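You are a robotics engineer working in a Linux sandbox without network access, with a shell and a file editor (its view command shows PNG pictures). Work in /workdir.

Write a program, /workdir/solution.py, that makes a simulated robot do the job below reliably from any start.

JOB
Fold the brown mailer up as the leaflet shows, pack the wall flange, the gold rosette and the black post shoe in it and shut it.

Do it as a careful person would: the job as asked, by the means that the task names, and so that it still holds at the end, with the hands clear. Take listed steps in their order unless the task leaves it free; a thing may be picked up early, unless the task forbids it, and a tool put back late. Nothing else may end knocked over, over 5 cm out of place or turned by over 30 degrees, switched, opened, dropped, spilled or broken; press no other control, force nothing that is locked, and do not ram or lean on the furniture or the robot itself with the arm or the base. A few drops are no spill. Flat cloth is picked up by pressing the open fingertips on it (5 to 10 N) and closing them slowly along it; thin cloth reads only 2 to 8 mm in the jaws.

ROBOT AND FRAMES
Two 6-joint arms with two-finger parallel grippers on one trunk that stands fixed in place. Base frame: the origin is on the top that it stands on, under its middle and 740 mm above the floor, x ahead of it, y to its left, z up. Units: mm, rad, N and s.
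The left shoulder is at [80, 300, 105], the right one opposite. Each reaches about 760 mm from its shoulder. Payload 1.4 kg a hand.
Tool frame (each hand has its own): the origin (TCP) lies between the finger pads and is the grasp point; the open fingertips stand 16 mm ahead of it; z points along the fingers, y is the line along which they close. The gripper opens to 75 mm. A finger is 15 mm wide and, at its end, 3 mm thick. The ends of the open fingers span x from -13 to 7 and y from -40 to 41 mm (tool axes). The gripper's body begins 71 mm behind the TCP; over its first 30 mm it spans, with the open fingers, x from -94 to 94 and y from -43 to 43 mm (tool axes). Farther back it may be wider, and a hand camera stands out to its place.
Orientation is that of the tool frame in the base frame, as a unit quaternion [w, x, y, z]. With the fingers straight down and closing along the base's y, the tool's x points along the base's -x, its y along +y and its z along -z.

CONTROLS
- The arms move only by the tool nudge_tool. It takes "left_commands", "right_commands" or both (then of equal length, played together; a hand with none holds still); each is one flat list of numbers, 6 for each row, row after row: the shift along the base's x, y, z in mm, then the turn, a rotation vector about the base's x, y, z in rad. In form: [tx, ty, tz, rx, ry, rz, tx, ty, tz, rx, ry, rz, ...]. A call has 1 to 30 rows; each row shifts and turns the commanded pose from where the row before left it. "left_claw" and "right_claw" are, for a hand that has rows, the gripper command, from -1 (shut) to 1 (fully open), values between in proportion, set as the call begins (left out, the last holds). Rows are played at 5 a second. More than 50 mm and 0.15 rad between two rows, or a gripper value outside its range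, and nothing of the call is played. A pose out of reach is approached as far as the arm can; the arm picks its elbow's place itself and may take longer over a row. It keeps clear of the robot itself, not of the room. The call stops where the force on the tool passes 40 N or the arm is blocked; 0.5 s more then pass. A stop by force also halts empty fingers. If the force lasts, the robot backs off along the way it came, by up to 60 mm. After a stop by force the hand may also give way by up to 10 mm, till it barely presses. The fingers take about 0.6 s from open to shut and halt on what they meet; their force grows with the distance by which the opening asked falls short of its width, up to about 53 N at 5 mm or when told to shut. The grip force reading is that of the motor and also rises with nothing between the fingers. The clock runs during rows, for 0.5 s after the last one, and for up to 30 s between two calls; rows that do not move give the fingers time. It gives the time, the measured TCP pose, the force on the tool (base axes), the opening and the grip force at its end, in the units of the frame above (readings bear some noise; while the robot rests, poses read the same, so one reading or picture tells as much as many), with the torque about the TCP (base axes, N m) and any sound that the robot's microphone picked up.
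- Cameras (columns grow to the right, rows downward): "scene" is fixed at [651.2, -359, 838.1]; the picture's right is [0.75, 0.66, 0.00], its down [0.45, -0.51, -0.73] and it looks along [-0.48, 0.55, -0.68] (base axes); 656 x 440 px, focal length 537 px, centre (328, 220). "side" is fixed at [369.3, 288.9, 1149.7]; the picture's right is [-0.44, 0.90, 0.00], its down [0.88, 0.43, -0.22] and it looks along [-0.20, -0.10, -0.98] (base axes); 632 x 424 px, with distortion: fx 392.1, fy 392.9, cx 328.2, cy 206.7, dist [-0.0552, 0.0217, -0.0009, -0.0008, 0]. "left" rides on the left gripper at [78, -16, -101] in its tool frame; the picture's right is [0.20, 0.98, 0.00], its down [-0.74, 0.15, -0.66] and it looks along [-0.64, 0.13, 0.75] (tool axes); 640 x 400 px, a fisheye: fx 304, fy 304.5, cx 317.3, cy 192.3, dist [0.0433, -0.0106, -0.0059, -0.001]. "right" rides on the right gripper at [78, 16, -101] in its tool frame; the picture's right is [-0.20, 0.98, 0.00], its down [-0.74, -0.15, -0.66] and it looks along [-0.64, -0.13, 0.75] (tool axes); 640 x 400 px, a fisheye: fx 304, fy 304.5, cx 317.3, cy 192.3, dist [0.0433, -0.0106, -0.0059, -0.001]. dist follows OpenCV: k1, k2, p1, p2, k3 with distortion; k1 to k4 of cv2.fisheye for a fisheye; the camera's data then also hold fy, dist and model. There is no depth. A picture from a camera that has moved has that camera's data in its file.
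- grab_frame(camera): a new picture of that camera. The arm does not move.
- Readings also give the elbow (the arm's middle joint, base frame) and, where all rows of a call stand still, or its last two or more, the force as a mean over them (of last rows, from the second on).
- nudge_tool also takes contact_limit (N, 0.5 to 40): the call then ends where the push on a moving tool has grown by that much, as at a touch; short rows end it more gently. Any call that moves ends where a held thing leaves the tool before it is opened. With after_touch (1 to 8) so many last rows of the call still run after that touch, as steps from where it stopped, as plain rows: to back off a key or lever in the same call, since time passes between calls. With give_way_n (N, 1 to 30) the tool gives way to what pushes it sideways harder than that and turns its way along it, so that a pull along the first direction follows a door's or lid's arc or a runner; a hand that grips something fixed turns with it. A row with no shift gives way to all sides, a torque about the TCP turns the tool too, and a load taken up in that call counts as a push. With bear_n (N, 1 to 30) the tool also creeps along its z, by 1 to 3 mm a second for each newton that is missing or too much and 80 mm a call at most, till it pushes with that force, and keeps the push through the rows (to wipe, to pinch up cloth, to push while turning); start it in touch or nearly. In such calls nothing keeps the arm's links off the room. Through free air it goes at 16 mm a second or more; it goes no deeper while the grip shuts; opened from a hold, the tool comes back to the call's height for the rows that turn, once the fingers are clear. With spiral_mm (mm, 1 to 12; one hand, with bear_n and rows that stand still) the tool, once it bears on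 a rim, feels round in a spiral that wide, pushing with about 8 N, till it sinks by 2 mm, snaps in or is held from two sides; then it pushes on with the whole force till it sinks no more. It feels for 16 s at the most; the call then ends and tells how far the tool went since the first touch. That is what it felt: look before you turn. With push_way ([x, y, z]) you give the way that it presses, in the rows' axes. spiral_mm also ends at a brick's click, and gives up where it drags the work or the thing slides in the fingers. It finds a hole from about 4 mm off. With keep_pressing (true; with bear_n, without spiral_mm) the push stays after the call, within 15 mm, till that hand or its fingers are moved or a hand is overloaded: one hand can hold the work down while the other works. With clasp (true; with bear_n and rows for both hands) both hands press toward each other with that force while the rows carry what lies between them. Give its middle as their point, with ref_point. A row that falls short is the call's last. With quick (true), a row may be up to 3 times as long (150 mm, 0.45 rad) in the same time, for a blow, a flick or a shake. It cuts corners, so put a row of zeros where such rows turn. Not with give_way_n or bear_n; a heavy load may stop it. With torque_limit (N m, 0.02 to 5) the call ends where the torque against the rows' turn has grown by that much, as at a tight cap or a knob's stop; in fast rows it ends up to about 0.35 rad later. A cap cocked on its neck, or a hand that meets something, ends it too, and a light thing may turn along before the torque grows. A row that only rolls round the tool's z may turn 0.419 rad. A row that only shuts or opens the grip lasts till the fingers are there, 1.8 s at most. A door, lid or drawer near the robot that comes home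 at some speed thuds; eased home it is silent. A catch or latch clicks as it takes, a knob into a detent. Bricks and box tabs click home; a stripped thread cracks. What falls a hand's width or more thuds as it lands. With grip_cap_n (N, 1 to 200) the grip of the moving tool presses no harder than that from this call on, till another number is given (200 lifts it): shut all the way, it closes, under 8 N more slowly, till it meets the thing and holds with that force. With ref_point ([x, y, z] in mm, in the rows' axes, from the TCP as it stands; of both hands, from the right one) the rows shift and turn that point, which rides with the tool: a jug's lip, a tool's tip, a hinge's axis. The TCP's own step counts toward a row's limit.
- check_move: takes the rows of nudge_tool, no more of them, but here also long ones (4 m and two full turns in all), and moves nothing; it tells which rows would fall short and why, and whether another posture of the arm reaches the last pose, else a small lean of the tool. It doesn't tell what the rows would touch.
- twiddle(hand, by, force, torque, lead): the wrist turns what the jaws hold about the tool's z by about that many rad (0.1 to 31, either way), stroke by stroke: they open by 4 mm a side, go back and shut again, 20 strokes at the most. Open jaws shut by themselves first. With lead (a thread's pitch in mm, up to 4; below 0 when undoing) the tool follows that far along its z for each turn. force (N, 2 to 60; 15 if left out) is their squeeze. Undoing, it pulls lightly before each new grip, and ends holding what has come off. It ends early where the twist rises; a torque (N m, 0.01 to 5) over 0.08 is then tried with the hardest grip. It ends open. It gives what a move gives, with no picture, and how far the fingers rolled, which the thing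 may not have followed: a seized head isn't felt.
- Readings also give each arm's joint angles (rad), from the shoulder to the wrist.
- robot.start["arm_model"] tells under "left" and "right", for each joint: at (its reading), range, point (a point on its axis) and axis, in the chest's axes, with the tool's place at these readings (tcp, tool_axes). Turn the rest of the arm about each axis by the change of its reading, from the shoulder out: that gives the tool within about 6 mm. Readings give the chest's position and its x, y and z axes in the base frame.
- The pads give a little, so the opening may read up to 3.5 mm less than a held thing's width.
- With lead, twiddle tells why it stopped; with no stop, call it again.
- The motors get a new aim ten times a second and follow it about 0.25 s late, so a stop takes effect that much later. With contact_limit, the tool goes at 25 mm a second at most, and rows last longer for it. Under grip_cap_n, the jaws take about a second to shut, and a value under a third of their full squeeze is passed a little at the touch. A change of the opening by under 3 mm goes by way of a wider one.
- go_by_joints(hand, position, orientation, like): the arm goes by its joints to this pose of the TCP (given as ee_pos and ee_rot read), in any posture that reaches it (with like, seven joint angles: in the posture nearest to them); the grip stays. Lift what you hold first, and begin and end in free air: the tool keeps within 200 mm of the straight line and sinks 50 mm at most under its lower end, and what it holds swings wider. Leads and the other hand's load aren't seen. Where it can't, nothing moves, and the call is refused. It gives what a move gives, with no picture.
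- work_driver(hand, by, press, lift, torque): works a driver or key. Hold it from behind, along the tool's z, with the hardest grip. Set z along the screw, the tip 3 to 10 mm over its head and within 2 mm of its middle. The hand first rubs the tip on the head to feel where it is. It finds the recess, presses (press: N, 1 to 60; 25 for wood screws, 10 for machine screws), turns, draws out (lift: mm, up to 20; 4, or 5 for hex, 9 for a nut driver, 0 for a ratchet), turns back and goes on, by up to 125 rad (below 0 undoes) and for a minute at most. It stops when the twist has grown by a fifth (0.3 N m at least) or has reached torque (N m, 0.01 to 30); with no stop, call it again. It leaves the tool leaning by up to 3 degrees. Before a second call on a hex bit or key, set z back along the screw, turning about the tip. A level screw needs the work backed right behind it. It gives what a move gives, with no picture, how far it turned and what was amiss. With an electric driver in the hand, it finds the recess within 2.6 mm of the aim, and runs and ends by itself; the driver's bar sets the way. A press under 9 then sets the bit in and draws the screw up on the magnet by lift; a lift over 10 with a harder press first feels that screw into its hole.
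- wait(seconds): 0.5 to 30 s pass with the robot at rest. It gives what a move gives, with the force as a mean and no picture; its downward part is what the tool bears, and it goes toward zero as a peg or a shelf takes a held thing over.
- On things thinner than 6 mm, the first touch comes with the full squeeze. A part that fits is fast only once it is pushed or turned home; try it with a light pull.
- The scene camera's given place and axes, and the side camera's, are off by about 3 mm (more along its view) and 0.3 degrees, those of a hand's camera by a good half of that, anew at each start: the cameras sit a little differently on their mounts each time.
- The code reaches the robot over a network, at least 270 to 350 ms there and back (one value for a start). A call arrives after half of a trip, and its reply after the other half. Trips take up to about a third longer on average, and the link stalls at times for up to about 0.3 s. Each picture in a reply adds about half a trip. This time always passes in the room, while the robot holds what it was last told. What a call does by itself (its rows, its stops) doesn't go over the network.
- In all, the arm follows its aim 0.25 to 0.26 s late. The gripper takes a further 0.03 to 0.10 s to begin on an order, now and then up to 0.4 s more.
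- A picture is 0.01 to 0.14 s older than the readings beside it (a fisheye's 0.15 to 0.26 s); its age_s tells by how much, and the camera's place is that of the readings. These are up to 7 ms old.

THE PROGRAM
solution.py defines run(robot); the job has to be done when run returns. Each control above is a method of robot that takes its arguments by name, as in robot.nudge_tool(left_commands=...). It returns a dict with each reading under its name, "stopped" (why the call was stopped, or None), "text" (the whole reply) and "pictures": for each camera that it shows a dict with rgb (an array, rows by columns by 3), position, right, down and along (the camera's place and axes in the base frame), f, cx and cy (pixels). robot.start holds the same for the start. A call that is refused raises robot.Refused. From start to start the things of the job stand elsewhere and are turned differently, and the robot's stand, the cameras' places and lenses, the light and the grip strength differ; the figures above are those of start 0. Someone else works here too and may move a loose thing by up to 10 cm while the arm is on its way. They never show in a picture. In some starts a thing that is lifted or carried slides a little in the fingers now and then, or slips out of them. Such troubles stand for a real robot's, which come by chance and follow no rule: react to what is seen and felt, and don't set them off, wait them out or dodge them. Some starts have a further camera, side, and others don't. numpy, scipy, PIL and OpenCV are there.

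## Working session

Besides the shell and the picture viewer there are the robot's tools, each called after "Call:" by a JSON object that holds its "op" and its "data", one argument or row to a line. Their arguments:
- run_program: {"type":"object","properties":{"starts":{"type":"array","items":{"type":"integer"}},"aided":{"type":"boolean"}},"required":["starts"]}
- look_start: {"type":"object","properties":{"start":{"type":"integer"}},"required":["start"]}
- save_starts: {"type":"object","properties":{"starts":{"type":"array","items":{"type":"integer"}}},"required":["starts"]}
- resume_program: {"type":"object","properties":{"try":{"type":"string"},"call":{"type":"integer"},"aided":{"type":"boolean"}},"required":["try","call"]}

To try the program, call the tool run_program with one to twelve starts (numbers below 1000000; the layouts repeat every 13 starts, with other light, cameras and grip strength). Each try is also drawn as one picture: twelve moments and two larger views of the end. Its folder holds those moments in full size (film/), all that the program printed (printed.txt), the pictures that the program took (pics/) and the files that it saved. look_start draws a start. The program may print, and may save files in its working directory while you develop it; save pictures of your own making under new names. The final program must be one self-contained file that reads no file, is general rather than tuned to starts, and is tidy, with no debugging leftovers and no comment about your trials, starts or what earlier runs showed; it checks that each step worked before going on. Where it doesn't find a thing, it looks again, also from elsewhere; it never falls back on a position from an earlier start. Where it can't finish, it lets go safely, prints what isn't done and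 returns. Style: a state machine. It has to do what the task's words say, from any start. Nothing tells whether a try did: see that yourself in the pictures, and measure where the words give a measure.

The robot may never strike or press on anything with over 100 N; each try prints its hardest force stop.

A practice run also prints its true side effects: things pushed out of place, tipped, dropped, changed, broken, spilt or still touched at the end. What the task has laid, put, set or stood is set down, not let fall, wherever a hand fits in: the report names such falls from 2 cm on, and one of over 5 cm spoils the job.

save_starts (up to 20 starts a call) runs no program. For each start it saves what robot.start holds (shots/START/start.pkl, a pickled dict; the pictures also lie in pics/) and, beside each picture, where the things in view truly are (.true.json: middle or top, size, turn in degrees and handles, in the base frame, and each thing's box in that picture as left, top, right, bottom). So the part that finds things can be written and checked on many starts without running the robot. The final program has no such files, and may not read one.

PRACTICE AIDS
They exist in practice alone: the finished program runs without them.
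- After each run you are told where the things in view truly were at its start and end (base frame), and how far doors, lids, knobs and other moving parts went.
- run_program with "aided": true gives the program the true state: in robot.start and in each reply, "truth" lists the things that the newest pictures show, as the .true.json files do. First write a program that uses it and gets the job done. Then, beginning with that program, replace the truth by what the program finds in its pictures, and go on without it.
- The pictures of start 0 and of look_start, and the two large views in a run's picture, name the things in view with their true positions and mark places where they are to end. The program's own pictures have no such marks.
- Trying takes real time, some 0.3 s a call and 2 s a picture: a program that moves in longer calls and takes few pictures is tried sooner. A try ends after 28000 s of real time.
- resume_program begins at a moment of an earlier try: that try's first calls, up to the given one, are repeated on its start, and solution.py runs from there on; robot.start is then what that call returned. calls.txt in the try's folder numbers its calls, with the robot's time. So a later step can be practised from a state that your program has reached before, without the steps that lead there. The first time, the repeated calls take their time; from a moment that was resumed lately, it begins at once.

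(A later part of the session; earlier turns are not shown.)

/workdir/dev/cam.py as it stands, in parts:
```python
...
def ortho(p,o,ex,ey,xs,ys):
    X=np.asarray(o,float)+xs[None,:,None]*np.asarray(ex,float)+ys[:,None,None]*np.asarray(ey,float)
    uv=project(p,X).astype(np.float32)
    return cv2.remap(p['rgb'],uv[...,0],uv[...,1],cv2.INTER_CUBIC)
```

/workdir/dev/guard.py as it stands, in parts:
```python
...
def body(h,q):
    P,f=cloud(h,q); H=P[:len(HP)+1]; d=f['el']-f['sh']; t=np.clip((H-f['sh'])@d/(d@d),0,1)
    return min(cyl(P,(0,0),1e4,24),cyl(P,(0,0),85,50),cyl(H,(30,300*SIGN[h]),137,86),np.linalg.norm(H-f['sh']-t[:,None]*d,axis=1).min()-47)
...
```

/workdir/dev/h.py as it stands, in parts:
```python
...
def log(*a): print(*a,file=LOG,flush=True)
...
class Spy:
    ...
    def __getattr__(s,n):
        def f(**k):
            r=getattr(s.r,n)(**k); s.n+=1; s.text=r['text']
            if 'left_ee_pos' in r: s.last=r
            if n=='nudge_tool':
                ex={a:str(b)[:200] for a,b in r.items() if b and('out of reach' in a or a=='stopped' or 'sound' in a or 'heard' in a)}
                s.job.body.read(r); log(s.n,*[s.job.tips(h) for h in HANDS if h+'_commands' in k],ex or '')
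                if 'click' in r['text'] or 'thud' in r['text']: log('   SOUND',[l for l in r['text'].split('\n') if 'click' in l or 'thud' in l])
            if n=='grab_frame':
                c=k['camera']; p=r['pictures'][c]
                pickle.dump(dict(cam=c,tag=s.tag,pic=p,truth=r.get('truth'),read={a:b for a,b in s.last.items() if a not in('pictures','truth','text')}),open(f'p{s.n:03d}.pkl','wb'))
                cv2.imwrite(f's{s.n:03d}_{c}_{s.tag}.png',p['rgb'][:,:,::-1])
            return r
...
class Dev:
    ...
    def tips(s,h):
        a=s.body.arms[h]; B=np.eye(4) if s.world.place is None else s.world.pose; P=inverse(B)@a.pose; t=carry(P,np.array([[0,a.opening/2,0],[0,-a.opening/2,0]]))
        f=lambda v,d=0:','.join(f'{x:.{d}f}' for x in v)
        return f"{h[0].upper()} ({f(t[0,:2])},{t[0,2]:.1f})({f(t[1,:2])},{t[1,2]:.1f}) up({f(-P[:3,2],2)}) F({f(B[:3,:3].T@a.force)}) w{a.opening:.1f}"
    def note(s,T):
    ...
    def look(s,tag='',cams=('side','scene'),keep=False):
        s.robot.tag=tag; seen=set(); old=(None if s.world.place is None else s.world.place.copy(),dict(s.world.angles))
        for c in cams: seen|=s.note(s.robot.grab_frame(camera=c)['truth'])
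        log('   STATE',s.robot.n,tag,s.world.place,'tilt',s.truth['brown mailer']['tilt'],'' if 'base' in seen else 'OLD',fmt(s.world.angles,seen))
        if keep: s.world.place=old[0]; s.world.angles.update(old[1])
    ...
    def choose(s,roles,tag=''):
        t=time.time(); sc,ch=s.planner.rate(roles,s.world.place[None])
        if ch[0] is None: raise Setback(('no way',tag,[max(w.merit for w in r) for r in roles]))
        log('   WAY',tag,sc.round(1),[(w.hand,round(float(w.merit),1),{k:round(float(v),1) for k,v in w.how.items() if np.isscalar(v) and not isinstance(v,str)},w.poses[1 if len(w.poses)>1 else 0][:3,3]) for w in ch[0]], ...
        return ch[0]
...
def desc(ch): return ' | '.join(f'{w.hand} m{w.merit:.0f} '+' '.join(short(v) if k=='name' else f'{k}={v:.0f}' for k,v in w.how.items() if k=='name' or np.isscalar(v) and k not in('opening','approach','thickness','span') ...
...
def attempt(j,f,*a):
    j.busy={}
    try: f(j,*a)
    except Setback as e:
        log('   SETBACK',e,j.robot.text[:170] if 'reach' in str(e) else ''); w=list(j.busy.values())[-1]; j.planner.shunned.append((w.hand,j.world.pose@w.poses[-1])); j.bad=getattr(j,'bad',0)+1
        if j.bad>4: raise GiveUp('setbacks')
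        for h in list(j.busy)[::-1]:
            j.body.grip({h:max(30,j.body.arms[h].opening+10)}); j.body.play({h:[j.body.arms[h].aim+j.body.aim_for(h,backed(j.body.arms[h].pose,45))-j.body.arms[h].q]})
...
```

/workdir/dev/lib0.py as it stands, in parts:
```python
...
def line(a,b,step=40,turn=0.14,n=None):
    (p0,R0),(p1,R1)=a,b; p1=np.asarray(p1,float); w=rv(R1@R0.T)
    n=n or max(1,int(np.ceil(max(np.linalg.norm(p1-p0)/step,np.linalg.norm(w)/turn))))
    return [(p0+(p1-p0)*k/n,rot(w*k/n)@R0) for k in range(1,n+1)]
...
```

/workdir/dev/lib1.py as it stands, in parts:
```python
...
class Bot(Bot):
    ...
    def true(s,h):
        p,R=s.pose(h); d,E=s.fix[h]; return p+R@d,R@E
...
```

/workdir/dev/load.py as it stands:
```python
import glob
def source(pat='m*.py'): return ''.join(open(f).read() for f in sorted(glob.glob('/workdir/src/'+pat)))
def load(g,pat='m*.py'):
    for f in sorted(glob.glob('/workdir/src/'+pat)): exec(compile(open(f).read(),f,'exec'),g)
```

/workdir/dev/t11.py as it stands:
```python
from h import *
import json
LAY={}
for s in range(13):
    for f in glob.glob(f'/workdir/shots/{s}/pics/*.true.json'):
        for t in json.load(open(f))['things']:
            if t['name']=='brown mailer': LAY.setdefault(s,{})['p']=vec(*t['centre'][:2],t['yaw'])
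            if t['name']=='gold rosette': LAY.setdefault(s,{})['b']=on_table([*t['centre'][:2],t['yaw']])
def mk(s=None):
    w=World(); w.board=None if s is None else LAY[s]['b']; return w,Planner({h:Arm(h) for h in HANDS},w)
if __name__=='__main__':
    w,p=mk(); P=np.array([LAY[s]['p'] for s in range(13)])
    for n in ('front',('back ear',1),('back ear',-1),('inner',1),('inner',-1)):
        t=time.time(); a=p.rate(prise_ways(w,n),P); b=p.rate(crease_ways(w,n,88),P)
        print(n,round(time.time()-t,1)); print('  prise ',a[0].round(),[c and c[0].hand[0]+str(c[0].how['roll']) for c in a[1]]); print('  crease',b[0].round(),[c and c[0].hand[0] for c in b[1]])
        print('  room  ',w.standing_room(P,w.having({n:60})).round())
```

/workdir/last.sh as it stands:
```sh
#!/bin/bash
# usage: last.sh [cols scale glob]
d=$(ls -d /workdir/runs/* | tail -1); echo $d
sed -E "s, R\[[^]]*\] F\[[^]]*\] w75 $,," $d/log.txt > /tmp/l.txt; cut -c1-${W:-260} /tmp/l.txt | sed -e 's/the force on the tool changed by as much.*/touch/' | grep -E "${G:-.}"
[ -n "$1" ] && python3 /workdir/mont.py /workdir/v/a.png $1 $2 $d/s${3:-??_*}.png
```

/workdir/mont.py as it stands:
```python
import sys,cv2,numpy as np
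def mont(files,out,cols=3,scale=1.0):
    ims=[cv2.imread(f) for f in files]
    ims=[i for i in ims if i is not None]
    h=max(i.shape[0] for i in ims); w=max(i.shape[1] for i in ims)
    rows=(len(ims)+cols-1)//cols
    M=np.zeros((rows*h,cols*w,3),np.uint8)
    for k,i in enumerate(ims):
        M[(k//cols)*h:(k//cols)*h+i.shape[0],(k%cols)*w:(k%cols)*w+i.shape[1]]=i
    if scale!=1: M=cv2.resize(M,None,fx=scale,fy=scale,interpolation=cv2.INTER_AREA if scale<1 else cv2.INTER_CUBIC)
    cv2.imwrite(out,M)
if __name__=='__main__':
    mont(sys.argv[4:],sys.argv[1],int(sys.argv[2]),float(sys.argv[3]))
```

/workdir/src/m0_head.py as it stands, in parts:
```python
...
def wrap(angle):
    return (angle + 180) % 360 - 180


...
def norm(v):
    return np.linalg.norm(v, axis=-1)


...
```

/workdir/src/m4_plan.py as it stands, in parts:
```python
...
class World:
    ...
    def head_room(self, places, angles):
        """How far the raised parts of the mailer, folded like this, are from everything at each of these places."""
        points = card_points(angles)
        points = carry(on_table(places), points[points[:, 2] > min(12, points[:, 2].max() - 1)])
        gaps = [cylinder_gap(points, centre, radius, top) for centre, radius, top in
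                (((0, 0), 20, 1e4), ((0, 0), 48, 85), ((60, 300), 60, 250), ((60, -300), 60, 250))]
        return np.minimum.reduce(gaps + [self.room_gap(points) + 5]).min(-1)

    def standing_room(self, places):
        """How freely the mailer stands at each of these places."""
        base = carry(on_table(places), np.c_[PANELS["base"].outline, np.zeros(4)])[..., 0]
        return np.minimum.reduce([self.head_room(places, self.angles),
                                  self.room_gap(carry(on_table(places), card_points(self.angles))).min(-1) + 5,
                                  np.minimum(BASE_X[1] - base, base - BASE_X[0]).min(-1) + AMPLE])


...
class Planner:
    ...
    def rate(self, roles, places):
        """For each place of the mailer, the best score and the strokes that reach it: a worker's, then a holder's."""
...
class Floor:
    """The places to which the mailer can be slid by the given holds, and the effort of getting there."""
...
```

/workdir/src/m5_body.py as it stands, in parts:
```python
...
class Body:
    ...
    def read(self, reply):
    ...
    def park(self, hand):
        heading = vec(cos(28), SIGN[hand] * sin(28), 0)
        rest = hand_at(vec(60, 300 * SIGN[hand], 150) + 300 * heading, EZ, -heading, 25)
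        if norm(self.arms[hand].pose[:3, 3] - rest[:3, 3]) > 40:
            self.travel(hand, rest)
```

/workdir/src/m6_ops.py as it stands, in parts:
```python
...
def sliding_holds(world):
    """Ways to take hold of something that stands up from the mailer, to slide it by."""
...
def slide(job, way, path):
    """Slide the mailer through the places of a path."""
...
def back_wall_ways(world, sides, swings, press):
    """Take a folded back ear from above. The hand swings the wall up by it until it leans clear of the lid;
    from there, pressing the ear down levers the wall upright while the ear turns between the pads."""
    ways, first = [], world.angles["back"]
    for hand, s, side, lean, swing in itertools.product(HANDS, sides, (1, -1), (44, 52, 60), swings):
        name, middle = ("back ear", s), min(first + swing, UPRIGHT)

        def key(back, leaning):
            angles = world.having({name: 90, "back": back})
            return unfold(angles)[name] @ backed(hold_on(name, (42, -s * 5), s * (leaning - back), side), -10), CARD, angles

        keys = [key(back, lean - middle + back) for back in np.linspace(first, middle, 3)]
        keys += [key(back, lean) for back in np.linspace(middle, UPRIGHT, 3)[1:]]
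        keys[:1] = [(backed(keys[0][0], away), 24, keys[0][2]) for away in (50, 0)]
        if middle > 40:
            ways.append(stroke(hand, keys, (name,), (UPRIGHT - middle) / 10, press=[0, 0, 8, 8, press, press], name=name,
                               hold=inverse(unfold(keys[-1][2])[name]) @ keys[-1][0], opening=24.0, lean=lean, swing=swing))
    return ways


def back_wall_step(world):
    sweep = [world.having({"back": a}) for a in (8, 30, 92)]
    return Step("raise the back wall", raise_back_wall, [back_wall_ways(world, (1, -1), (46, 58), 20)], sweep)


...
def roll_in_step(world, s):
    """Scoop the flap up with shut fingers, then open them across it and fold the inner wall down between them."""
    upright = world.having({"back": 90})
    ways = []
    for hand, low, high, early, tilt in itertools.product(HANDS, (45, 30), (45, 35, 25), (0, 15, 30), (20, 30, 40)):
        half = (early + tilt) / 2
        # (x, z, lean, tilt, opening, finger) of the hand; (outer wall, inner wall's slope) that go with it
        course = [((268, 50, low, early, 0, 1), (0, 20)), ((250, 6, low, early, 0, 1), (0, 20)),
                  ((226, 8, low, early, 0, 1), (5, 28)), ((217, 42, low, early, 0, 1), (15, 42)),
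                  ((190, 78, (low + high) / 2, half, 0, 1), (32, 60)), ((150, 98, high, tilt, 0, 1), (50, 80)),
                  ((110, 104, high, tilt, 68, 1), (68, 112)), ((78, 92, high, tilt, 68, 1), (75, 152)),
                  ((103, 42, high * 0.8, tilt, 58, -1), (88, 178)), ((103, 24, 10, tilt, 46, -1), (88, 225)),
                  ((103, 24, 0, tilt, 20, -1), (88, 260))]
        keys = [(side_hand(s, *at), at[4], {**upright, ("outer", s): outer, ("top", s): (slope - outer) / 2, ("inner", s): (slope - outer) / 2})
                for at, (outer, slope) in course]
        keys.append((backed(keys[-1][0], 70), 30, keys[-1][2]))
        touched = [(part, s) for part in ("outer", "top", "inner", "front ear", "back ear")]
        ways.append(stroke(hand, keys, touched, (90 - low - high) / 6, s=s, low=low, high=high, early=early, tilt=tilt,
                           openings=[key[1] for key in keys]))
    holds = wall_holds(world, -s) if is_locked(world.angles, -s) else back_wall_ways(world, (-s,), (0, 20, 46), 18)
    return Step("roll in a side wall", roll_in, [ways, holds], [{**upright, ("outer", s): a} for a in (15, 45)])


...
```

Call:
{"op": "resume_program", "data": {
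  "try": "040_start12",
  "call": 191,
  "aided": true
}}

```text
start 12: the program ran to its end; ended at 586 s after 73 calls; force stops 0; side effects: fittings box front is still touched; picture: runs/043_start12/film.png
truly, at the start (base frame, mm): brown mailer middle [132.0, -75.0, 2.0], turned -97.0 degrees; wall flange middle [171.0, -455.0, 24.0], turned -122.0 degrees; brown mailer inside top [136.0, -76.0, 3.0], turned -97.0 degrees; gold rosette middle [243.0, -500.0, 24.0], turned -122.0 degrees; black post shoe middle [315.0, -545.0, 23.0], turned -122.0 degrees; order board middle [243.0, -500.0, 8.0], turned -122.0 degrees; brown mailer left lid wing middle [326.0, 16.0, 2.0], turned to 0.0 degrees (shut 90.0, open 0.0); brown mailer left inner wall middle [157.0, 134.0, 2.0], turned to 0.0 degrees (shut 90.0, open 0.0); brown mailer left back ear middle [236.0, 33.0, 2.0], turned to 0.0 degrees (shut 90.0, open 0.0); brown mailer left wall top middle [152.0, 96.0, 2.0], turned to 0.0 degrees (shut 90.0, open 0.0); brown mailer left outer wall middle [148.0, 58.0, 2.0], turned to -0.0 degrees (shut 90.0, open 0.0); brown mailer right inner wall middle [108.0, -285.0, 2.0], turned to 0.0 degrees (shut 90.0, open 0.0); brown mailer right wall top middle [112.0, -247.0, 2.0], turned to 0.0 degrees (shut 90.0, open 0.0); brown mailer lid middle [314.0, -97.0, 2.0], turned to -0.0 degrees (shut 90.0, open 0.0); brown mailer tuck flap middle [400.0, -107.0, 2.0], turned to -0.0 degrees (shut 90.0, open 0.0); leaflet middle [540.0, -106.0, 133.0], turned -89.0 degrees
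truly, at the end (base frame, mm): brown mailer middle [181.0, 58.0, 14.0], turned -161.0 degrees; wall flange middle [171.0, -455.0, 24.0], turned -122.0 degrees; brown mailer inside top [182.0, 54.0, 15.0], turned -161.0 degrees; gold rosette middle [243.0, -500.0, 24.0], turned -122.0 degrees; black post shoe middle [315.0, -545.0, 23.0], turned -122.0 degrees; brown mailer left front ear middle [275.0, 151.0, 61.0], turned to -18.8 degrees (shut 90.0, open 0.0); brown mailer left outer wall middle [308.0, 101.0, 14.0], turned to 0.1 degrees (shut 90.0, open 0.0); brown mailer front wall middle [165.0, 105.0, 61.0], turned to 86.9 degrees (shut 90.0, open 0.0); brown mailer left wall top middle [345.0, 114.0, 14.0], turned to 0.6 degrees (shut 90.0, open 0.0); brown mailer left back ear middle [300.0, 6.0, 29.0], turned to 88.6 degrees (shut 90.0, open 0.0); brown mailer left inner wall middle [381.0, 126.0, 15.0], turned to 0.7 degrees (shut 90.0, open 0.0); brown mailer back wall middle [210.0, -28.0, 4.0], turned to 16.0 degrees (shut 90.0, open 0.0); order board middle [243.0, -500.0, 8.0], turned -122.0 degrees; brown mailer right front ear middle [60.0, 94.0, 64.0], turned to -71.4 degrees (shut 90.0, open 0.0); brown mailer left lid wing middle [346.0, -76.0, 8.0], turned to 0.7 degrees (shut 90.0, open 0.0); brown mailer right back ear middle [118.0, -56.0, 29.0], turned to 87.6 degrees (shut 90.0, open 0.0)
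truly, parts that move: brown mailer left lid wing turns from 90 (shut) to 0 (open) degrees: 0 at the start, 0 to 1.3 on the way, 0.7 at the end; brown mailer left inner wall turns from 90 (shut) to 0 (open) degrees: 0 at the start, -0.1 to 1.2 on the way, 0.7 at the end; brown mailer left back ear turns from 90 (shut) to 0 (open) degrees: 0 at the start, 0 to 90.2 on the way, 88.6 at the end; brown mailer left wall top turns from 90 (shut) to 0 (open) degrees: 0 at the start, 0 to 1.2 on the way, 0.6 at the end; brown mailer left outer wall turns from 90 (shut) to 0 (open) degrees: -0 at the start, -0.1 to 1.1 on the way, 0.1 at the end; brown mailer right inner wall turns from 90 (shut) to 0 (open) degrees: 0 at the start, 0 to 0.2 on the way, 0.2 at the end; brown mailer right wall top turns from 90 (shut) to 0 (open) degrees: 0 at the start, 0 to 0.4 on the way, 0.4 at the end; brown mailer lid turns from 90 (shut) to 0 (open) degrees: -0 at the start, -1.1 to 0.6 on the way, -1.1 at the end
```

```bash
cd /workdir; G='STATE.* [fpm]|WAY|MOVE|SETB|STOP' W=200 ./last.sh
```

```text
/workdir/runs/043_start12
   STATE 2 a [196. -80. -33.] tilt 0  front=83 RBe=88 LFe=-16 LBe=86
   MOVE raise the back wall here -inf to [160. 184. 195.] 12.0 3s
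   STATE 5 c [196. -80. -33.] tilt 0  front=83 RBe=88 LFe=-16 LBe=86
   STATE 15 moved [182.  82. 123.] tilt 0  front=83 RBe=88 LFe=-16 LBe=86
   STATE 18 c [182.  82. 123.] tilt 0  front=83 RBe=88 LFe=-16 LBe=86
   STATE 27 moved [ 231.  180. -162.] tilt 1  front=77 RFe=-76 RBe=88 LFe=-16 LBe=86
   MOVE fold the front here -inf to [ 177.   48. -162.] 16.7 4s
   STATE 29 c [ 231.  180. -162.] tilt 1  front=77 RFe=-76 RBe=88 LFe=-16 LBe=86
   STATE 38 moved [ 179.   54. -161.] tilt 1  front=77 RFe=-72 RBe=88 LFe=-16 LBe=86
   WAY fold the front 22.3 right m18 front first=91 last=156 [ 45. -69.  44.]
   STATE 42 c [ 179.   54. -161.] tilt 1  front=77 RFe=-72 RBe=88 LFe=-16 LBe=86
   STATE 54 f [ 184.   52. -161.] tilt 0  front=89 RFe=-72 RBe=88 LFe=-19 LBe=86
   MOVE raise the back wall here 11.0 to [ 184.   52. -161.] 11.0 2s
   WAY raise the back wall 11.0 left m10 LBe lean=44 swing=46 [-95.  91.  34.]
   STATE 57 c [ 184.   52. -161.] tilt 0  front=89 RFe=-72? RBe=88 LFe=-19 LBe=86
   STATE 64 p [ 182.   52. -160.] tilt 0  front=89 back=42 RFe=-72? RBe=88 LFe=-19 LBe=90
   SETBACK a move was stopped 
   STATE 71 f [ 181.   58. -161.] tilt 13  front=87 back=16 RFe=-71 RBe=88 LFe=-19 LBe=89
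STOP GiveUp('no progress') [('h.py', 70), ('solution.py', 6), ('h.py', 107)]
   STATE 73 stop [ 181.   58. -161.] tilt 13  front=87 back=16 RFe=-71 RBe=88 LFe=-19 LBe=89
```

```bash
cd /workdir; W=330 ./last.sh | sed -n '/STATE 57/,$p' | head -20; W=200 ./last.sh | sed -n '/STATE 5 /,/STATE 27/p'; ls runs/043_start12/s0{2,6}*.png; python3 mont.py v/a.png 2 0.8 runs/043_start12/s0{15,27,63,64}_*.png
```

```text
   STATE 57 c [ 184.   52. -161.] tilt 0  front=89 RFe=-72? RBe=88 LFe=-19 LBe=86
59 L (-105,90,36.4)(-81,90,36.6) up(-0.01,0.03,1.00) F(-1,3,1) w23.8 
60 L (-95,89,37.1)(-93,89,37.1) up(-0.00,0.03,1.00) F(-0,-0,-0) w2.3 
61 L (-95,89,37.1)(-93,89,37.1) up(-0.00,0.03,1.00) F(-0,0,0) w2.3 
62 L (-94,54,47.8)(-91,54,47.8) up(-0.00,-0.69,0.73) F(-1,4,6) w2.3 
   STATE 64 p [ 182.   52. -160.] tilt 0  front=89 back=42 RFe=-72? RBe=88 LFe=-19 LBe=90
65 L (-94,54,47.6)(-92,54,47.6) up(-0.00,-0.68,0.73) F(1,3,6) w2.3 
66 L (-93,46,51.5)(-91,46,51.5) up(-0.02,-0.78,0.62) F(-1,1,1) w2.3 {'stopped': 'stopped in row 12 (left hand): the arm was blocked; the commanded pose is now the measured one'}
   SETBACK a move was stopped 
67 L (-106,39,44.3)(-75,38,44.6) up(-0.02,-0.75,0.66) F(-1,0,0) w30.2 
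68 L (-104,-3,64.4)(-74,-3,65.0) up(-0.02,-0.73,0.68) F(-0,-0,-0) w30.2 
   STATE 71 f [ 181.   58. -161.] tilt 13  front=87 back=16 RFe=-71 RBe=88 LFe=-19 LBe=89
STOP GiveUp('no progress') [('h.py', 70), ('solution.py', 6), ('h.py', 107)]
   STATE 73 stop [ 181.   58. -161.] tilt 13  front=87 back=16 RFe=-71 RBe=88 LFe=-19 LBe=89
   STATE 5 c [196. -80. -33.] tilt 0  front=83 RBe=88 LFe=-16 LBe=86
7 R (46,-55,46.6)(46,-79,43.5) up(-0.50,-0.11,0.86) F(-1,0,1) w23.5 
8 R (46,-64,45.4)(46,-67,45.0) up(-0.50,-0.12,0.86) F(-1,0,0) w3.1 
9 R (46,-65,45.3)(46,-67,45.0) up(-0.50,-0.12,0.86) F(-0,-1,0) w2.4 
10 R (-58,210,46.1)(-56,212,45.8) up(0.35,-0.38,0.86) F(1,0,0) w2.4 
11 R (-122,207,47.2)(-121,209,46.9) up(0.50,-0.11,0.86) F(0,-3,0) w2.4 
12 R (45,-50,46.6)(45,-73,43.6) up(-0.50,-0.11,0.86) F(0,-2,0) w23.6 
13 R (22,-49,78.7)(22,-72,75.5) up(-0.49,-0.12,0.87) F(-1,3,-2) w23.6 
   STATE 15 moved [182.  82. 123.] tilt 0  front=83 RBe=88 LFe=-16 LBe=86
   leg left front 7 [178.  85. 123.] [160. 184. 195.]
16 R (-510,157,149.1)(-521,177,149.0) up(0.36,0.20,0.91) F(-2,-2,-0) w23.6 
17 L (-79,-79,93.1)(-79,-56,96.0) up(0.02,-0.12,0.99) F(-0,0,1) w23.7 
   STATE 18 c [182.  82. 123.] tilt 0  front=83 RBe=88 LFe=-16 LBe=86
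20 L (-79,-76,51.5)(-79,-52,54.4) up(0.01,-0.12,0.99) F(-2,0,-0) w23.7 
21 L (-78,-64,51.3)(-78,-61,51.7) up(0.01,-0.13,0.99) F(1,1,-0) w2.8 
22 L (-78,-64,51.3)(-78,-61,51.7) up(0.01,-0.13,0.99) F(-0,-1,0) w2.7 
23 L (113,-154,60.1)(110,-153,60.6) up(0.21,0.06,0.98) F(-3,-3,1) w2.8 
24 L (-85,-69,56.1)(-85,-45,59.7) up(0.04,-0.15,0.99) F(-1,1,0) w23.8 
25 L (-82,-75,103.6)(-82,-52,107.3) up(0.05,-0.15,0.99) F(1,-1,-1) w23.8 
   STATE 27 moved [ 231.  180. -162.] tilt 1  front=77 RFe=-76 RBe=88 LFe=-16 LBe=86
runs/043_start12/s026_left_moved.png
runs/043_start12/s027_side_moved.png
runs/043_start12/s029_left_c.png
runs/043_start12/s063_left_p.png
runs/043_start12/s064_scene_p.png
runs/043_start12/s069_left_f.png
```

View /workdir/v/a.png

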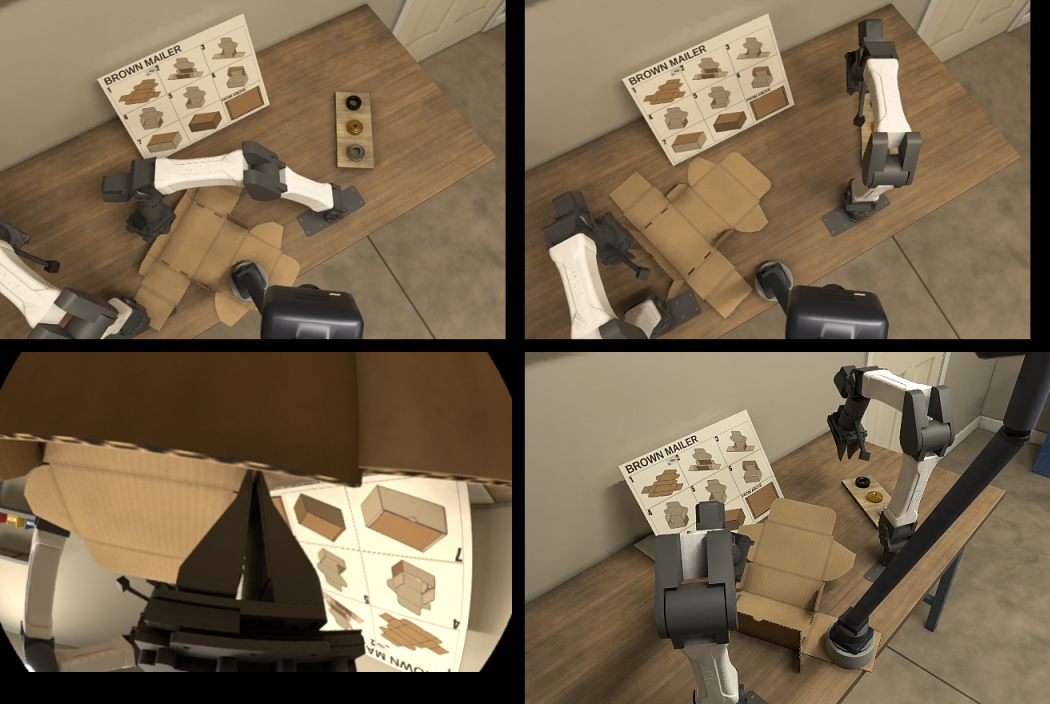

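```bash
cd /workdir/dev; cat > t15.py <<'E'
from t11 import *
from cam import *
d=pickle.load(open('/workdir/runs/043_start12/p027.pkl','rb')); p=d['pic']
ims=[]
for z in (0,20):
    im=ortho(p,(0,0,z),(0,-1,0),(-1,0,0),np.arange(140,460,.5),np.arange(-180,100,.5))
    for y in range(-450,-140,50): cv2.line(im,(int((-y-140)*2),0),(int((-y-140)*2),559),(0,255,0),1); cv2.putText(im,str(y),(int((-y-140)*2),12),0,.4,(255,255,0))
    for x in range(-50,181,50): cv2.line(im,(0,int((180-x)*2)),(639,int((180-x)*2)),(0,255,0),1); cv2.putText(im,str(x),(0,int((180-x)*2)),0,.4,(255,255,0))
    ims.append(im)
d=pickle.load(open('/workdir/runs/043_start12/p064.pkl','rb')); p=d['pic']
a=cv2.resize(p['rgb'][150:290,430:590],None,fx=4,fy=4,interpolation=cv2.INTER_CUBIC)
s=pickle.load(open('/workdir/shots/0/start.pkl','rb'))['pictures']['scene']
b=cv2.resize(s['rgb'][130:270,260:420],None,fx=4,fy=4,interpolation=cv2.INTER_CUBIC)
cv2.imwrite('/workdir/v/a.png',cv2.resize(np.vstack([np.hstack(ims),np.hstack([a,b])])[:,:,::-1],None,fx=.75,fy=.75,interpolation=cv2.INTER_AREA))
E
python3 t15.py
```

```text
(no output)
```

View /workdir/v/a.png

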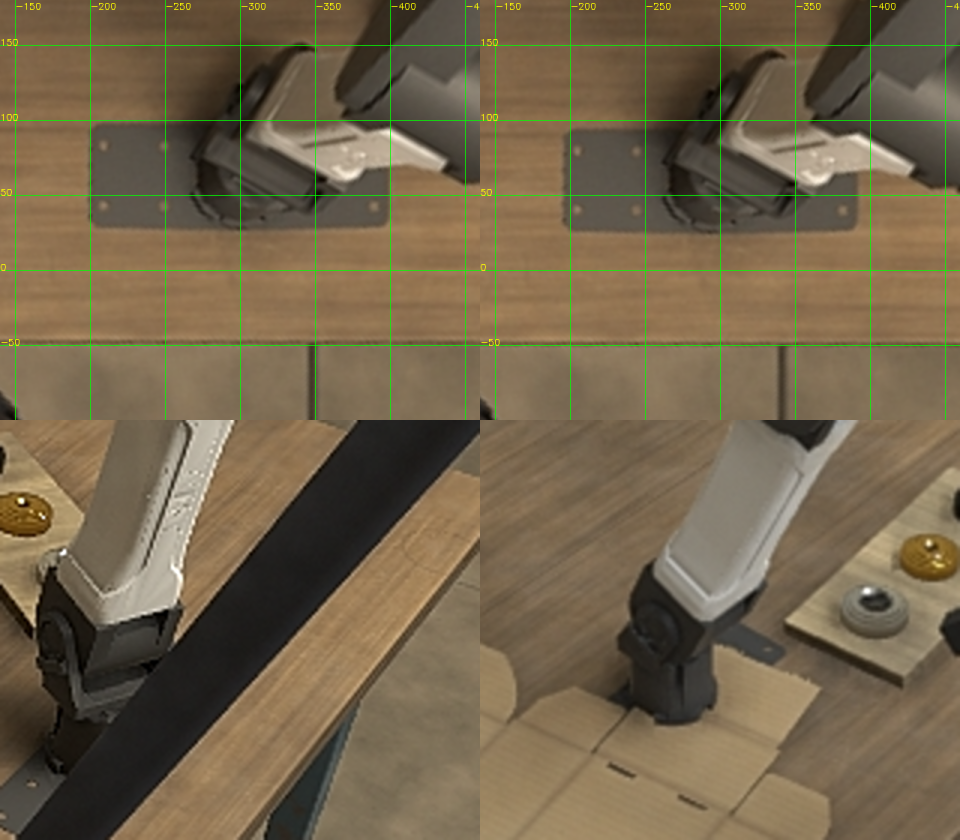

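```bash
cd /workdir; sed -i 's/((60, 300), 60, 250), ((60, -300), 60, 250))\]/((40, 300), 80, 250), ((40, -300), 80, 250))]/' src/m4_plan.py
sed -i 's/hold_on(name, (42, -s \* 5), s \* (leaning - back), side)/hold_on(name, (42, s * 9), s * (leaning - back), side)/; s/(1, -1), (46, 58), 20)/(1, -1), (46, 58, 70), 14)/; s/(0, 20, 46), 18)/(0, 20, 46), 14)/; s/(1, -1), (44, 52, 60), swings/(1, -1), (38, 44, 52), swings/; s/body.grip({hand: 0}, 16)\n    body.move(hand, \*legs/XX/' src/m6_ops.py
cd dev; cat > fm.py <<'E'
from t11 import *
def fmap(w,p,step,xs=(130,170,210,250),ys=(-120,-60,0,60,120),yaws=range(-150,-29,20)):
    P=np.array([(x,y,a) for x in xs for a in yaws for y in ys],float)
    room=np.min([w.head_room(P,a) for a in step.sweep]+[w.standing_room(P)],0)
    sc,ch=p.rate(step.roles,P); sc=np.where(room>3,sc,-1)
    print(step.name,'   yaw',list(yaws),'y',ys)
    for x,row in zip(xs,sc.reshape(len(xs),len(list(yaws)),len(ys))): print(x,' | '.join(' '.join(' #' if v<0 else ' .' if v<=0 else f'{v:2.0f}' for v in r) for r in row))
    for i in np.argsort(-sc)[:3]:
        if ch[i]: print('  ',P[i],round(sc[i]),desc(ch[i]))
    return P,sc,ch
if __name__=='__main__':
    w,p=mk(12); w.angles.update({'front':83,('back ear',1):88,('back ear',-1):86})
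    S=back_wall_step(w); print([(x.how['lean'],x.how['swing'],round(x.merit),x.poses[-1][:3,3].round()) for x in S.roles[0][:36] if x.merit>0][:9]); fmap(w,p,S)
    w.angles.update({'back':45,('front ear',1):88,('front ear',-1):86,('inner',1):25,('inner',-1):25})
    fmap(w,p,roll_in_step(w,1))
E
python3 fm.py
```

```text
[(44, 46, 15, array([95., 20., 13.])), (44, 58, 16, array([95., 20., 13.])), (44, 70, 17, array([95., 20., 13.])), (44, 46, 15, array([-95.,  20.,  13.])), (44, 58, 16, array([-95.,  20.,  13.])), (44, 70, 17, array([-95.,  20.,  13.]))]
raise the back wall    yaw [-150, -130, -110, -90, -70, -50, -30] y (-120, -60, 0, 60, 120)
130  #  #  #  #  # |  # 13  #  #  # |  # 18 18  #  # |  #  . 18  .  # |  #  # 18 18  # |  #  #  # 13  # |  #  #  #  #  #
170  #  .  #  #  . |  #  #  #  #  # |  #  #  #  #  # |  #  #  #  #  # |  #  #  #  #  # |  #  #  #  #  # |  .  #  #  .  #
210  #  #  #  #  # |  #  #  #  #  # |  #  #  #  #  # |  #  #  #  #  # |  #  #  #  #  # |  #  #  #  #  # |  #  #  #  #  #
250  #  #  #  #  # |  #  #  #  #  # |  #  #  #  #  # |  #  #  #  #  # |  #  #  #  #  # |  #  #  #  #  # |  #  #  #  #  #
   [130.   0. -90.] 18 right m16 RBe lean=44 swing=58 [95. 75. 34.]
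   [ 130.  -60. -110.] 18 right m16 LBe lean=44 swing=58 [-95.  75.  34.]
   [130.  60. -70.] 18 left m16 RBe lean=44 swing=58 [95. 75. 34.]
roll in a side wall    yaw [-150, -130, -110, -90, -70, -50, -30] y (-120, -60, 0, 60, 120)
130  #  #  #  #  # |  #  #  #  #  # |  #  #  #  #  # |  #  #  #  #  # |  .  #  #  #  # |  #  #  #  #  # |  #  #  #  #  #
170  #  .  #  #  # |  #  #  .  #  # |  #  #  .  .  . |  #  #  .  #  . |  .  .  .  #  # |  #  .  .  #  # |  #  #  .  .  #
210  #  #  #  #  # |  #  #  #  #  # |  #  #  .  .  . |  .  .  .  .  . |  .  2  .  #  # |  #  #  #  #  # |  #  #  #  #  #
250  #  #  #  #  # |  #  #  #  #  # |  #  #  #  #  # |  .  4  5  5  . |  #  #  #  #  # |  #  #  #  #  # |  #  #  #  #  #
   [250.  60. -90.] 5 right m11 s=1 low=45 high=45 early=0 tilt=40 [250.   2.   6.] | left m3 LBe lean=44 swing=46 [-95.  41.  36.]
   [250.   0. -90.] 5 right m11 s=1 low=45 high=45 early=0 tilt=40 [250.   2.   6.] | left m3 LBe lean=44 swing=46 [-95.  41.  36.]
   [250. -60. -90.] 4 right m14 s=1 low=30 high=25 early=0 tilt=30 [250.   2.   6.] | left m3 LBe lean=44 swing=46 [-95.  41.  36.]
```

```bash
cd /workdir; cat >> dev/h.py <<'E'
def goto(j,target):
    w,p=j.world,j.planner; target=vec(*target)
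    for k in range(3):
        d=w.place-target; d[2]=wrap(d[2])
        if np.abs(d*(1,1,2)).max()<8: return
        F=Floor(p,sliding_holds(w)); D=F.grid-target; D[...,2]=wrap(D[...,2]); c=np.unravel_index((norm(D*(1,.6,2))+.05*F.effort).argmin(),F.effort.shape)
        legs=F.legs(tuple(int(x) for x in c))
        if not legs: legs=[(j.choose([sliding_holds(w)])[0],w.place[None].copy())]
        legs[-1]=(legs[-1][0],np.vstack([legs[-1][1],target]))
        for way,path in legs:
            log('   leg',way.hand,way.how.get('name'),len(path),path[0],path[-1]); attempt(j,lambda j,way:slide(j,way,path),way); j.look('moved',(way.hand,'side'))
def do(j,step):
    ch=j.choose(step.roles,step.name)
    for h in HANDS:
        if h!=ch[-1].hand: j.body.park(h)
    j.busy={}; step.run(j,*ch); j.look('f',[x.hand for x in ch]+['side','scene'])
E
sed -i 's/ w{a.opening:.1f}"/ w{a.opening:.1f} g{s.body.reply.get(h+chr(95)+"grip_force",0):.0f}"/' dev/h.py
python3 - <<'E'
s=open('/workdir/dev/h.py').read()
s=s.replace('''g{s.body.reply.get(h+chr(95)+"grip_force",0):.0f}''','''g{s.body.reply.get(h+'_grip_force',0):.0f}''')
open('/workdir/dev/h.py','w').write(s)
E
cat > solution.py <<'E'
import sys; sys.path.insert(0,'/workdir/dev')
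from h import *
@guarded
def run(j):
    j.look('a')
    goto(j,(130,0,-90))
    do(j,back_wall_step(j.world))
E
```

```text
(no output)
```

Call:
{"op": "resume_program", "data": {
  "try": "037_start12",
  "call": 177,
  "aided": true
}}

```text
start 12: the program ran to its end; ended at 483 s after 40 calls; force stops 0; side effects: fittings box front is still touched; picture: runs/044_start12/film.png
truly, at the start (base frame, mm): brown mailer middle [132.0, -75.0, 2.0], turned -97.0 degrees; wall flange middle [171.0, -455.0, 24.0], turned -122.0 degrees; brown mailer inside top [136.0, -76.0, 3.0], turned -97.0 degrees; gold rosette middle [243.0, -500.0, 24.0], turned -122.0 degrees; black post shoe middle [315.0, -545.0, 23.0], turned -122.0 degrees; order board middle [243.0, -500.0, 8.0], turned -122.0 degrees; brown mailer left lid wing middle [326.0, 16.0, 2.0], turned to 0.0 degrees (shut 90.0, open 0.0); brown mailer left inner wall middle [157.0, 134.0, 2.0], turned to 0.0 degrees (shut 90.0, open 0.0); brown mailer left back ear middle [236.0, 33.0, 2.0], turned to 0.0 degrees (shut 90.0, open 0.0); brown mailer left wall top middle [152.0, 96.0, 2.0], turned to 0.0 degrees (shut 90.0, open 0.0); brown mailer left outer wall middle [148.0, 58.0, 2.0], turned to -0.0 degrees (shut 90.0, open 0.0); brown mailer right inner wall middle [108.0, -285.0, 2.0], turned to 0.0 degrees (shut 90.0, open 0.0); brown mailer right wall top middle [112.0, -247.0, 2.0], turned to 0.0 degrees (shut 90.0, open 0.0); brown mailer lid middle [314.0, -97.0, 2.0], turned to -0.0 degrees (shut 90.0, open 0.0); brown mailer tuck flap middle [400.0, -107.0, 2.0], turned to -0.0 degrees (shut 90.0, open 0.0); leaflet middle [540.0, -106.0, 133.0], turned -89.0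 degrees
truly, at the end (base frame, mm): brown mailer middle [93.0, -93.0, 2.0], turned -55.0 degrees; wall flange middle [171.0, -455.0, 24.0], turned -122.0 degrees; brown mailer inside top [97.0, -91.0, 3.0], turned -55.0 degrees; gold rosette middle [243.0, -500.0, 24.0], turned -122.0 degrees; black post shoe middle [315.0, -545.0, 23.0], turned -122.0 degrees; brown mailer right back ear middle [224.0, -122.0, 27.0], turned to 82.6 degrees (shut 90.0, open 0.0); brown mailer back wall middle [169.0, -41.0, 2.0], turned to 0.1 degrees (shut 90.0, open 0.0); brown mailer right outer wall middle [170.0, -203.0, 2.0], turned to 0.3 degrees (shut 90.0, open 0.0); brown mailer right lid wing middle [308.0, -82.0, 2.0], turned to 1.1 degrees (shut 90.0, open 0.0); brown mailer right wall top middle [192.0, -235.0, 2.0], turned to 0.3 degrees (shut 90.0, open 0.0); brown mailer right front ear middle [113.0, -226.0, 35.0], turned to 0.7 degrees (shut 90.0, open 0.0); brown mailer lid middle [243.0, 11.0, 2.0], turned to -0.2 degrees (shut 90.0, open 0.0); brown mailer front wall middle [44.0, -128.0, 37.0], turned to 83.2 degrees (shut 90.0, open 0.0); brown mailer right inner wall middle [214.0, -266.0, 3.0], turned to 0.1 degrees (shut 90.0, open 0.0); brown mailer left back ear middle [112.0, 38.0, 27.0], turned to 85.5 degrees (shut 90.0, open 0.0); brown mailer tuck flap middle [314.0, 61.0, 2.0], turned to 0.0 degrees (shut 90.0, open 0.0)
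truly, parts that move: brown mailer left lid wing turns from 90 (shut) to 0 (open) degrees: 0 at the start, 0 to 1.3 on the way, 1.1 at the end; brown mailer left inner wall turns from 90 (shut) to 0 (open) degrees: 0 at the start, 0 to 0 on the way, -0 at the end; brown mailer left back ear turns from 90 (shut) to 0 (open) degrees: 0 at the start, 0 to 85.6 on the way, 85.5 at the end; brown mailer left wall top turns from 90 (shut) to 0 (open) degrees: 0 at the start, 0 to 0 on the way, -0 at the end; brown mailer left outer wall turns from 90 (shut) to 0 (open) degrees: -0 at the start, -0 to 0.3 on the way, 0 at the end; brown mailer right inner wall turns from 90 (shut) to 0 (open) degrees: 0 at the start, 0 to 0.2 on the way, 0.1 at the end; brown mailer right wall top turns from 90 (shut) to 0 (open) degrees: 0 at the start, 0 to 0.4 on the way, 0.3 at the end; brown mailer lid turns from 90 (shut) to 0 (open) degrees: -0 at the start, -0.2 to 0.5 on the way, -0.2 at the end
```

```bash
cd /workdir; G='STATE.* [fpm]|WAY|MOVE|SETB|STOP|leg' W=200 ./last.sh;  W=200 ./last.sh | sed -n '/WAY raise/,$p' | grep -v STATE
```

```text
/workdir/runs/044_start12
   STATE 2 a [157. -19. -10.] tilt 0  front=83 RBe=88 LFe=-16 LBe=86
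   leg right ('back ear', 1) 6 [157. -19. -10.] [130.   0. -90.]
   STATE 5 c [157. -19. -10.] tilt 0  front=83 RBe=88 LFe=-16? LBe=86
   STATE 14 moved [ 129. -102.  -61.] tilt 0  front=84 RBe=89 LFe=-16? LBe=86
   leg right ('back ear', 1) 5 [ 129. -102.  -61.] [130.   0. -90.]
   STATE 16 c [ 129. -102.  -61.] tilt 0  front=84 RBe=89 LFe=-16? LBe=86
   STATE 25 moved [118. -99. -58.] tilt 1  front=80 RBe=89 Rw=1 LFe=-16? LBe=86
   leg right ('back ear', 1) 5 [118. -99. -58.] [130.   0. -90.]
   STATE 27 c [118. -99. -58.] tilt 1  front=80 RBe=89 Rw=1 LFe=-16? LBe=86
   SETBACK a move was stopped 
   STATE 38 moved [ 93. -93. -55.] tilt 0  front=83 RBe=83 Rw=1 LFe=-16? LBe=86
STOP Setback(('no way', 'raise the back wall', [np.float64(16.916522976432084)])) [('h.py', 70), ('solution.py', 7), ('h.py', 121), ('h.py', 62)]
   STATE 40 stop [ 93. -93. -55.] tilt 0  front=83 RBe=83 Rw=1 LFe=-16? LBe=86
```

```bash
cd /workdir; W=260 ./last.sh | head -32; python3 mont.py v/a.png 2 0.8 runs/044_start12/s0{01,14,25,38}_*.png
```

```text
/workdir/runs/044_start12
   STATE 2 a [157. -19. -10.] tilt 0  front=83 RBe=88 LFe=-16 LBe=86
   leg right ('back ear', 1) 6 [157. -19. -10.] [130.   0. -90.]
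3 L (78,493,151.4)(94,473,151.4) up(-0.33,-0.26,0.91) F(2,1,1) w26.1 g0 
4 R (85,71,71.3)(108,71,70.4) up(0.04,-0.26,0.97) F(1,1,1) w23.6 g0 
   STATE 5 c [157. -19. -10.] tilt 0  front=83 RBe=88 LFe=-16? LBe=86
7 R (82,83,29.4)(105,83,28.5) up(0.04,-0.26,0.97) F(1,-1,1) w23.6 g0 
8 R (92,82,27.3)(95,82,27.2) up(0.04,-0.26,0.97) F(-1,0,0) w2.9 g16 
9 R (92,83,27.3)(94,83,27.2) up(0.04,-0.26,0.97) F(-1,-1,0) w2.2 g35 
10 R (92,-123,25.2)(93,-128,26.6) up(-0.36,0.12,0.92) F(8,-8,1) w6.0 g36 
11 R (99,79,23.9)(123,79,24.2) up(-0.01,-0.26,0.97) F(1,1,1) w24.3 g0 
12 R (103,64,64.1)(128,64,64.6) up(-0.02,-0.25,0.97) F(2,1,-1) w24.5 g0 
   STATE 14 moved [ 129. -102.  -61.] tilt 0  front=84 RBe=89 LFe=-16? LBe=86
   leg right ('back ear', 1) 5 [ 129. -102.  -61.] [130.   0. -90.]
15 R (88,83,72.1)(112,83,71.7) up(0.02,-0.00,1.00) F(-0,1,0) w24.5 g0 
   STATE 16 c [ 129. -102.  -61.] tilt 0  front=84 RBe=89 LFe=-16? LBe=86
18 R (87,83,30.0)(111,83,29.5) up(0.02,-0.00,1.00) F(-0,0,2) w24.5 g0 
19 R (97,82,28.1)(100,82,28.0) up(0.02,0.01,1.00) F(0,-0,-0) w2.8 g19 
20 R (97,82,28.1)(99,82,28.0) up(0.02,0.01,1.00) F(-0,0,0) w2.2 g33 
21 R (85,70,28.1)(92,68,29.5) up(-0.20,-0.02,0.98) F(10,4,2) w7.0 g35 
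22 R (96,83,27.6)(120,83,27.9) up(-0.01,-0.00,1.00) F(2,-1,1) w24.0 g0 
23 R (101,80,69.9)(125,81,70.4) up(-0.02,0.00,1.00) F(0,-1,-1) w24.0 g0 
   STATE 25 moved [118. -99. -58.] tilt 1  front=80 RBe=89 Rw=1 LFe=-16? LBe=86
   leg right ('back ear', 1) 5 [118. -99. -58.] [130.   0. -90.]
26 R (87,78,72.3)(111,78,71.9) up(0.02,-0.01,1.00) F(0,1,1) w24.0 g0 
   STATE 27 c [118. -99. -58.] tilt 1  front=80 RBe=89 Rw=1 LFe=-16? LBe=86
29 R (86,82,29.2)(110,82,28.8) up(0.02,-0.02,1.00) F(0,0,1) w24.0 g0 
30 R (95,81,27.8)(98,81,27.7) up(0.02,-0.01,1.00) F(1,0,-0) w2.8 g15 
31 R (96,81,27.8)(98,81,27.7) up(0.02,-0.01,1.00) F(1,-0,-0) w2.2 g34 
32 R (89,69,27.0)(97,66,28.5) up(-0.18,-0.02,0.98) F(9,-0,2) w9.3 g37 
33 R (102,83,28.7)(126,84,29.6) up(-0.03,-0.04,1.00) F(4,1,5) w24.9 g12 
34 R (104,83,51.1)(131,84,52.2) up(-0.04,-0.06,1.00) F(0,0,2) w26.3 g2 {'stopped': 'stopped in row 2 (right hand): the held thing left the tool; the commanded pose is now the measured one'}
```

View /workdir/v/a.png

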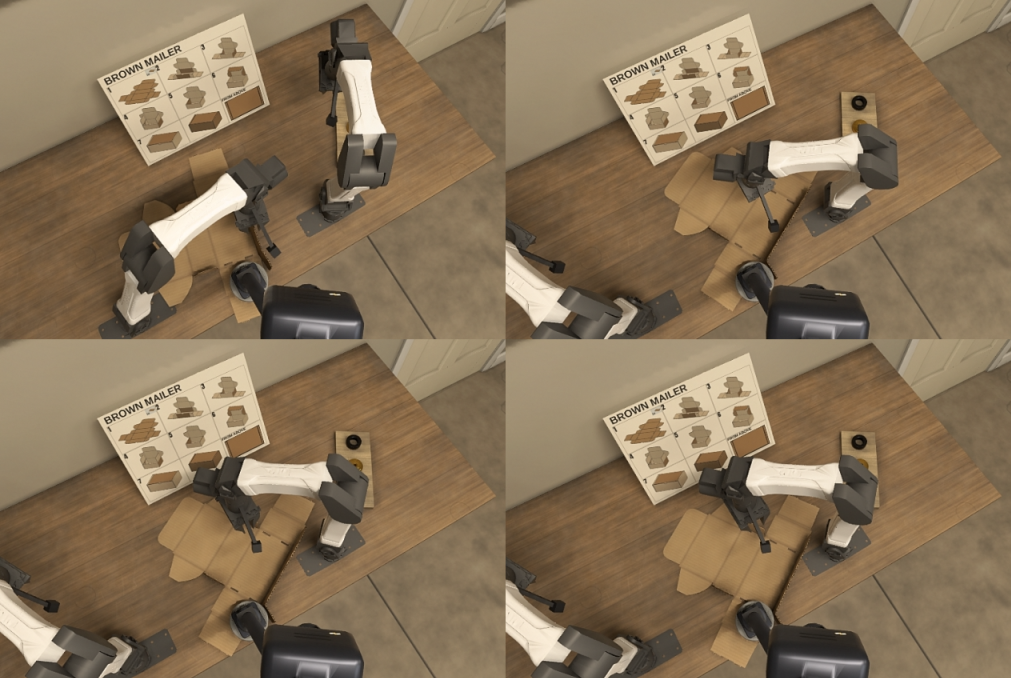

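```bash
cd /workdir/dev; cat > t16.py <<'E'
from t11 import *
for s in range(13):
    T={}
    for f in glob.glob(f'/workdir/shots/{s}/pics/*.true.json'):
        for t in json.load(open(f))['things']: T[t['name']]=t
    l=T.get('leaflet'); st=pickle.load(open(f'/workdir/shots/{s}/start.pkl','rb'))
    print(s,LAY[s]['p'],l and (l['centre'],l['yaw'],l['size']),[n for n in T if 'mailer' not in n and n not in('leaflet','order board','wall flange','gold rosette','black post shoe')],list(st['pictures']),np.round(st['pictures']['scene']['position']))
E
python3 t16.py; cd ..; python3 mont.py v/a.png 4 0.5 $(for s in 0 1 2 3 4 5 6 7 8 9 10 11 12; do ls shots/$s/pics/*scene.png; done)
```

```text
0 [130. 130.  99.] None [] ['scene', 'right', 'left', 'side'] [ 651. -359.  838.]
1 [143.  98.  81.] None [] ['scene', 'right', 'left', 'side'] [ 311. -456.  940.]
2 [150. 129.  65.] None [] ['scene', 'right', 'left', 'side'] [ 924. 1534. 1039.]
3 [183. 190.  95.] None [] ['scene', 'right', 'left', 'side'] [ 399. -414.  942.]
4 [144. 111.  84.] None [] ['scene', 'right', 'left', 'side'] [ 620. 1290.  850.]
5 [152. 105.  64.] None [] ['scene', 'right', 'left', 'side'] [ 653. -396.  802.]
6 [136. 138.  83.] None [] ['scene', 'right', 'left', 'side'] [536. 919. 804.]
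7 [ 115. -113.  -91.] ([532.0, -117.0, 133.0], -90.0, [420.0, 193.0, 265.0]) [] ['scene', 'right', 'left', 'side'] [-846.  933. 1062.]
8 [ 136.  109. -100.] ([538.0, 112.0, 133.0], -87.0, [420.0, 193.0, 265.0]) [] ['scene', 'right', 'left', 'side'] [-1251. -1824.  1535.]
9 [184. 225.  94.] None [] ['scene', 'right', 'left', 'side'] [ 702. -460.  695.]
10 [169.  93. 106.] None [] ['scene', 'right', 'left', 'side'] [ 537. -346.  915.]
11 [140.  79. -74.] ([540.0, 131.0, 133.0], -89.0, [420.0, 193.0, 265.0]) [] ['scene', 'right', 'left', 'side'] [-299. -529.  741.]
12 [132. -75. -97.] ([540.0, -106.0, 133.0], -89.0, [420.0, 193.0, 265.0]) [] ['scene', 'right', 'left', 'side'] [-243.  499.  760.]
```

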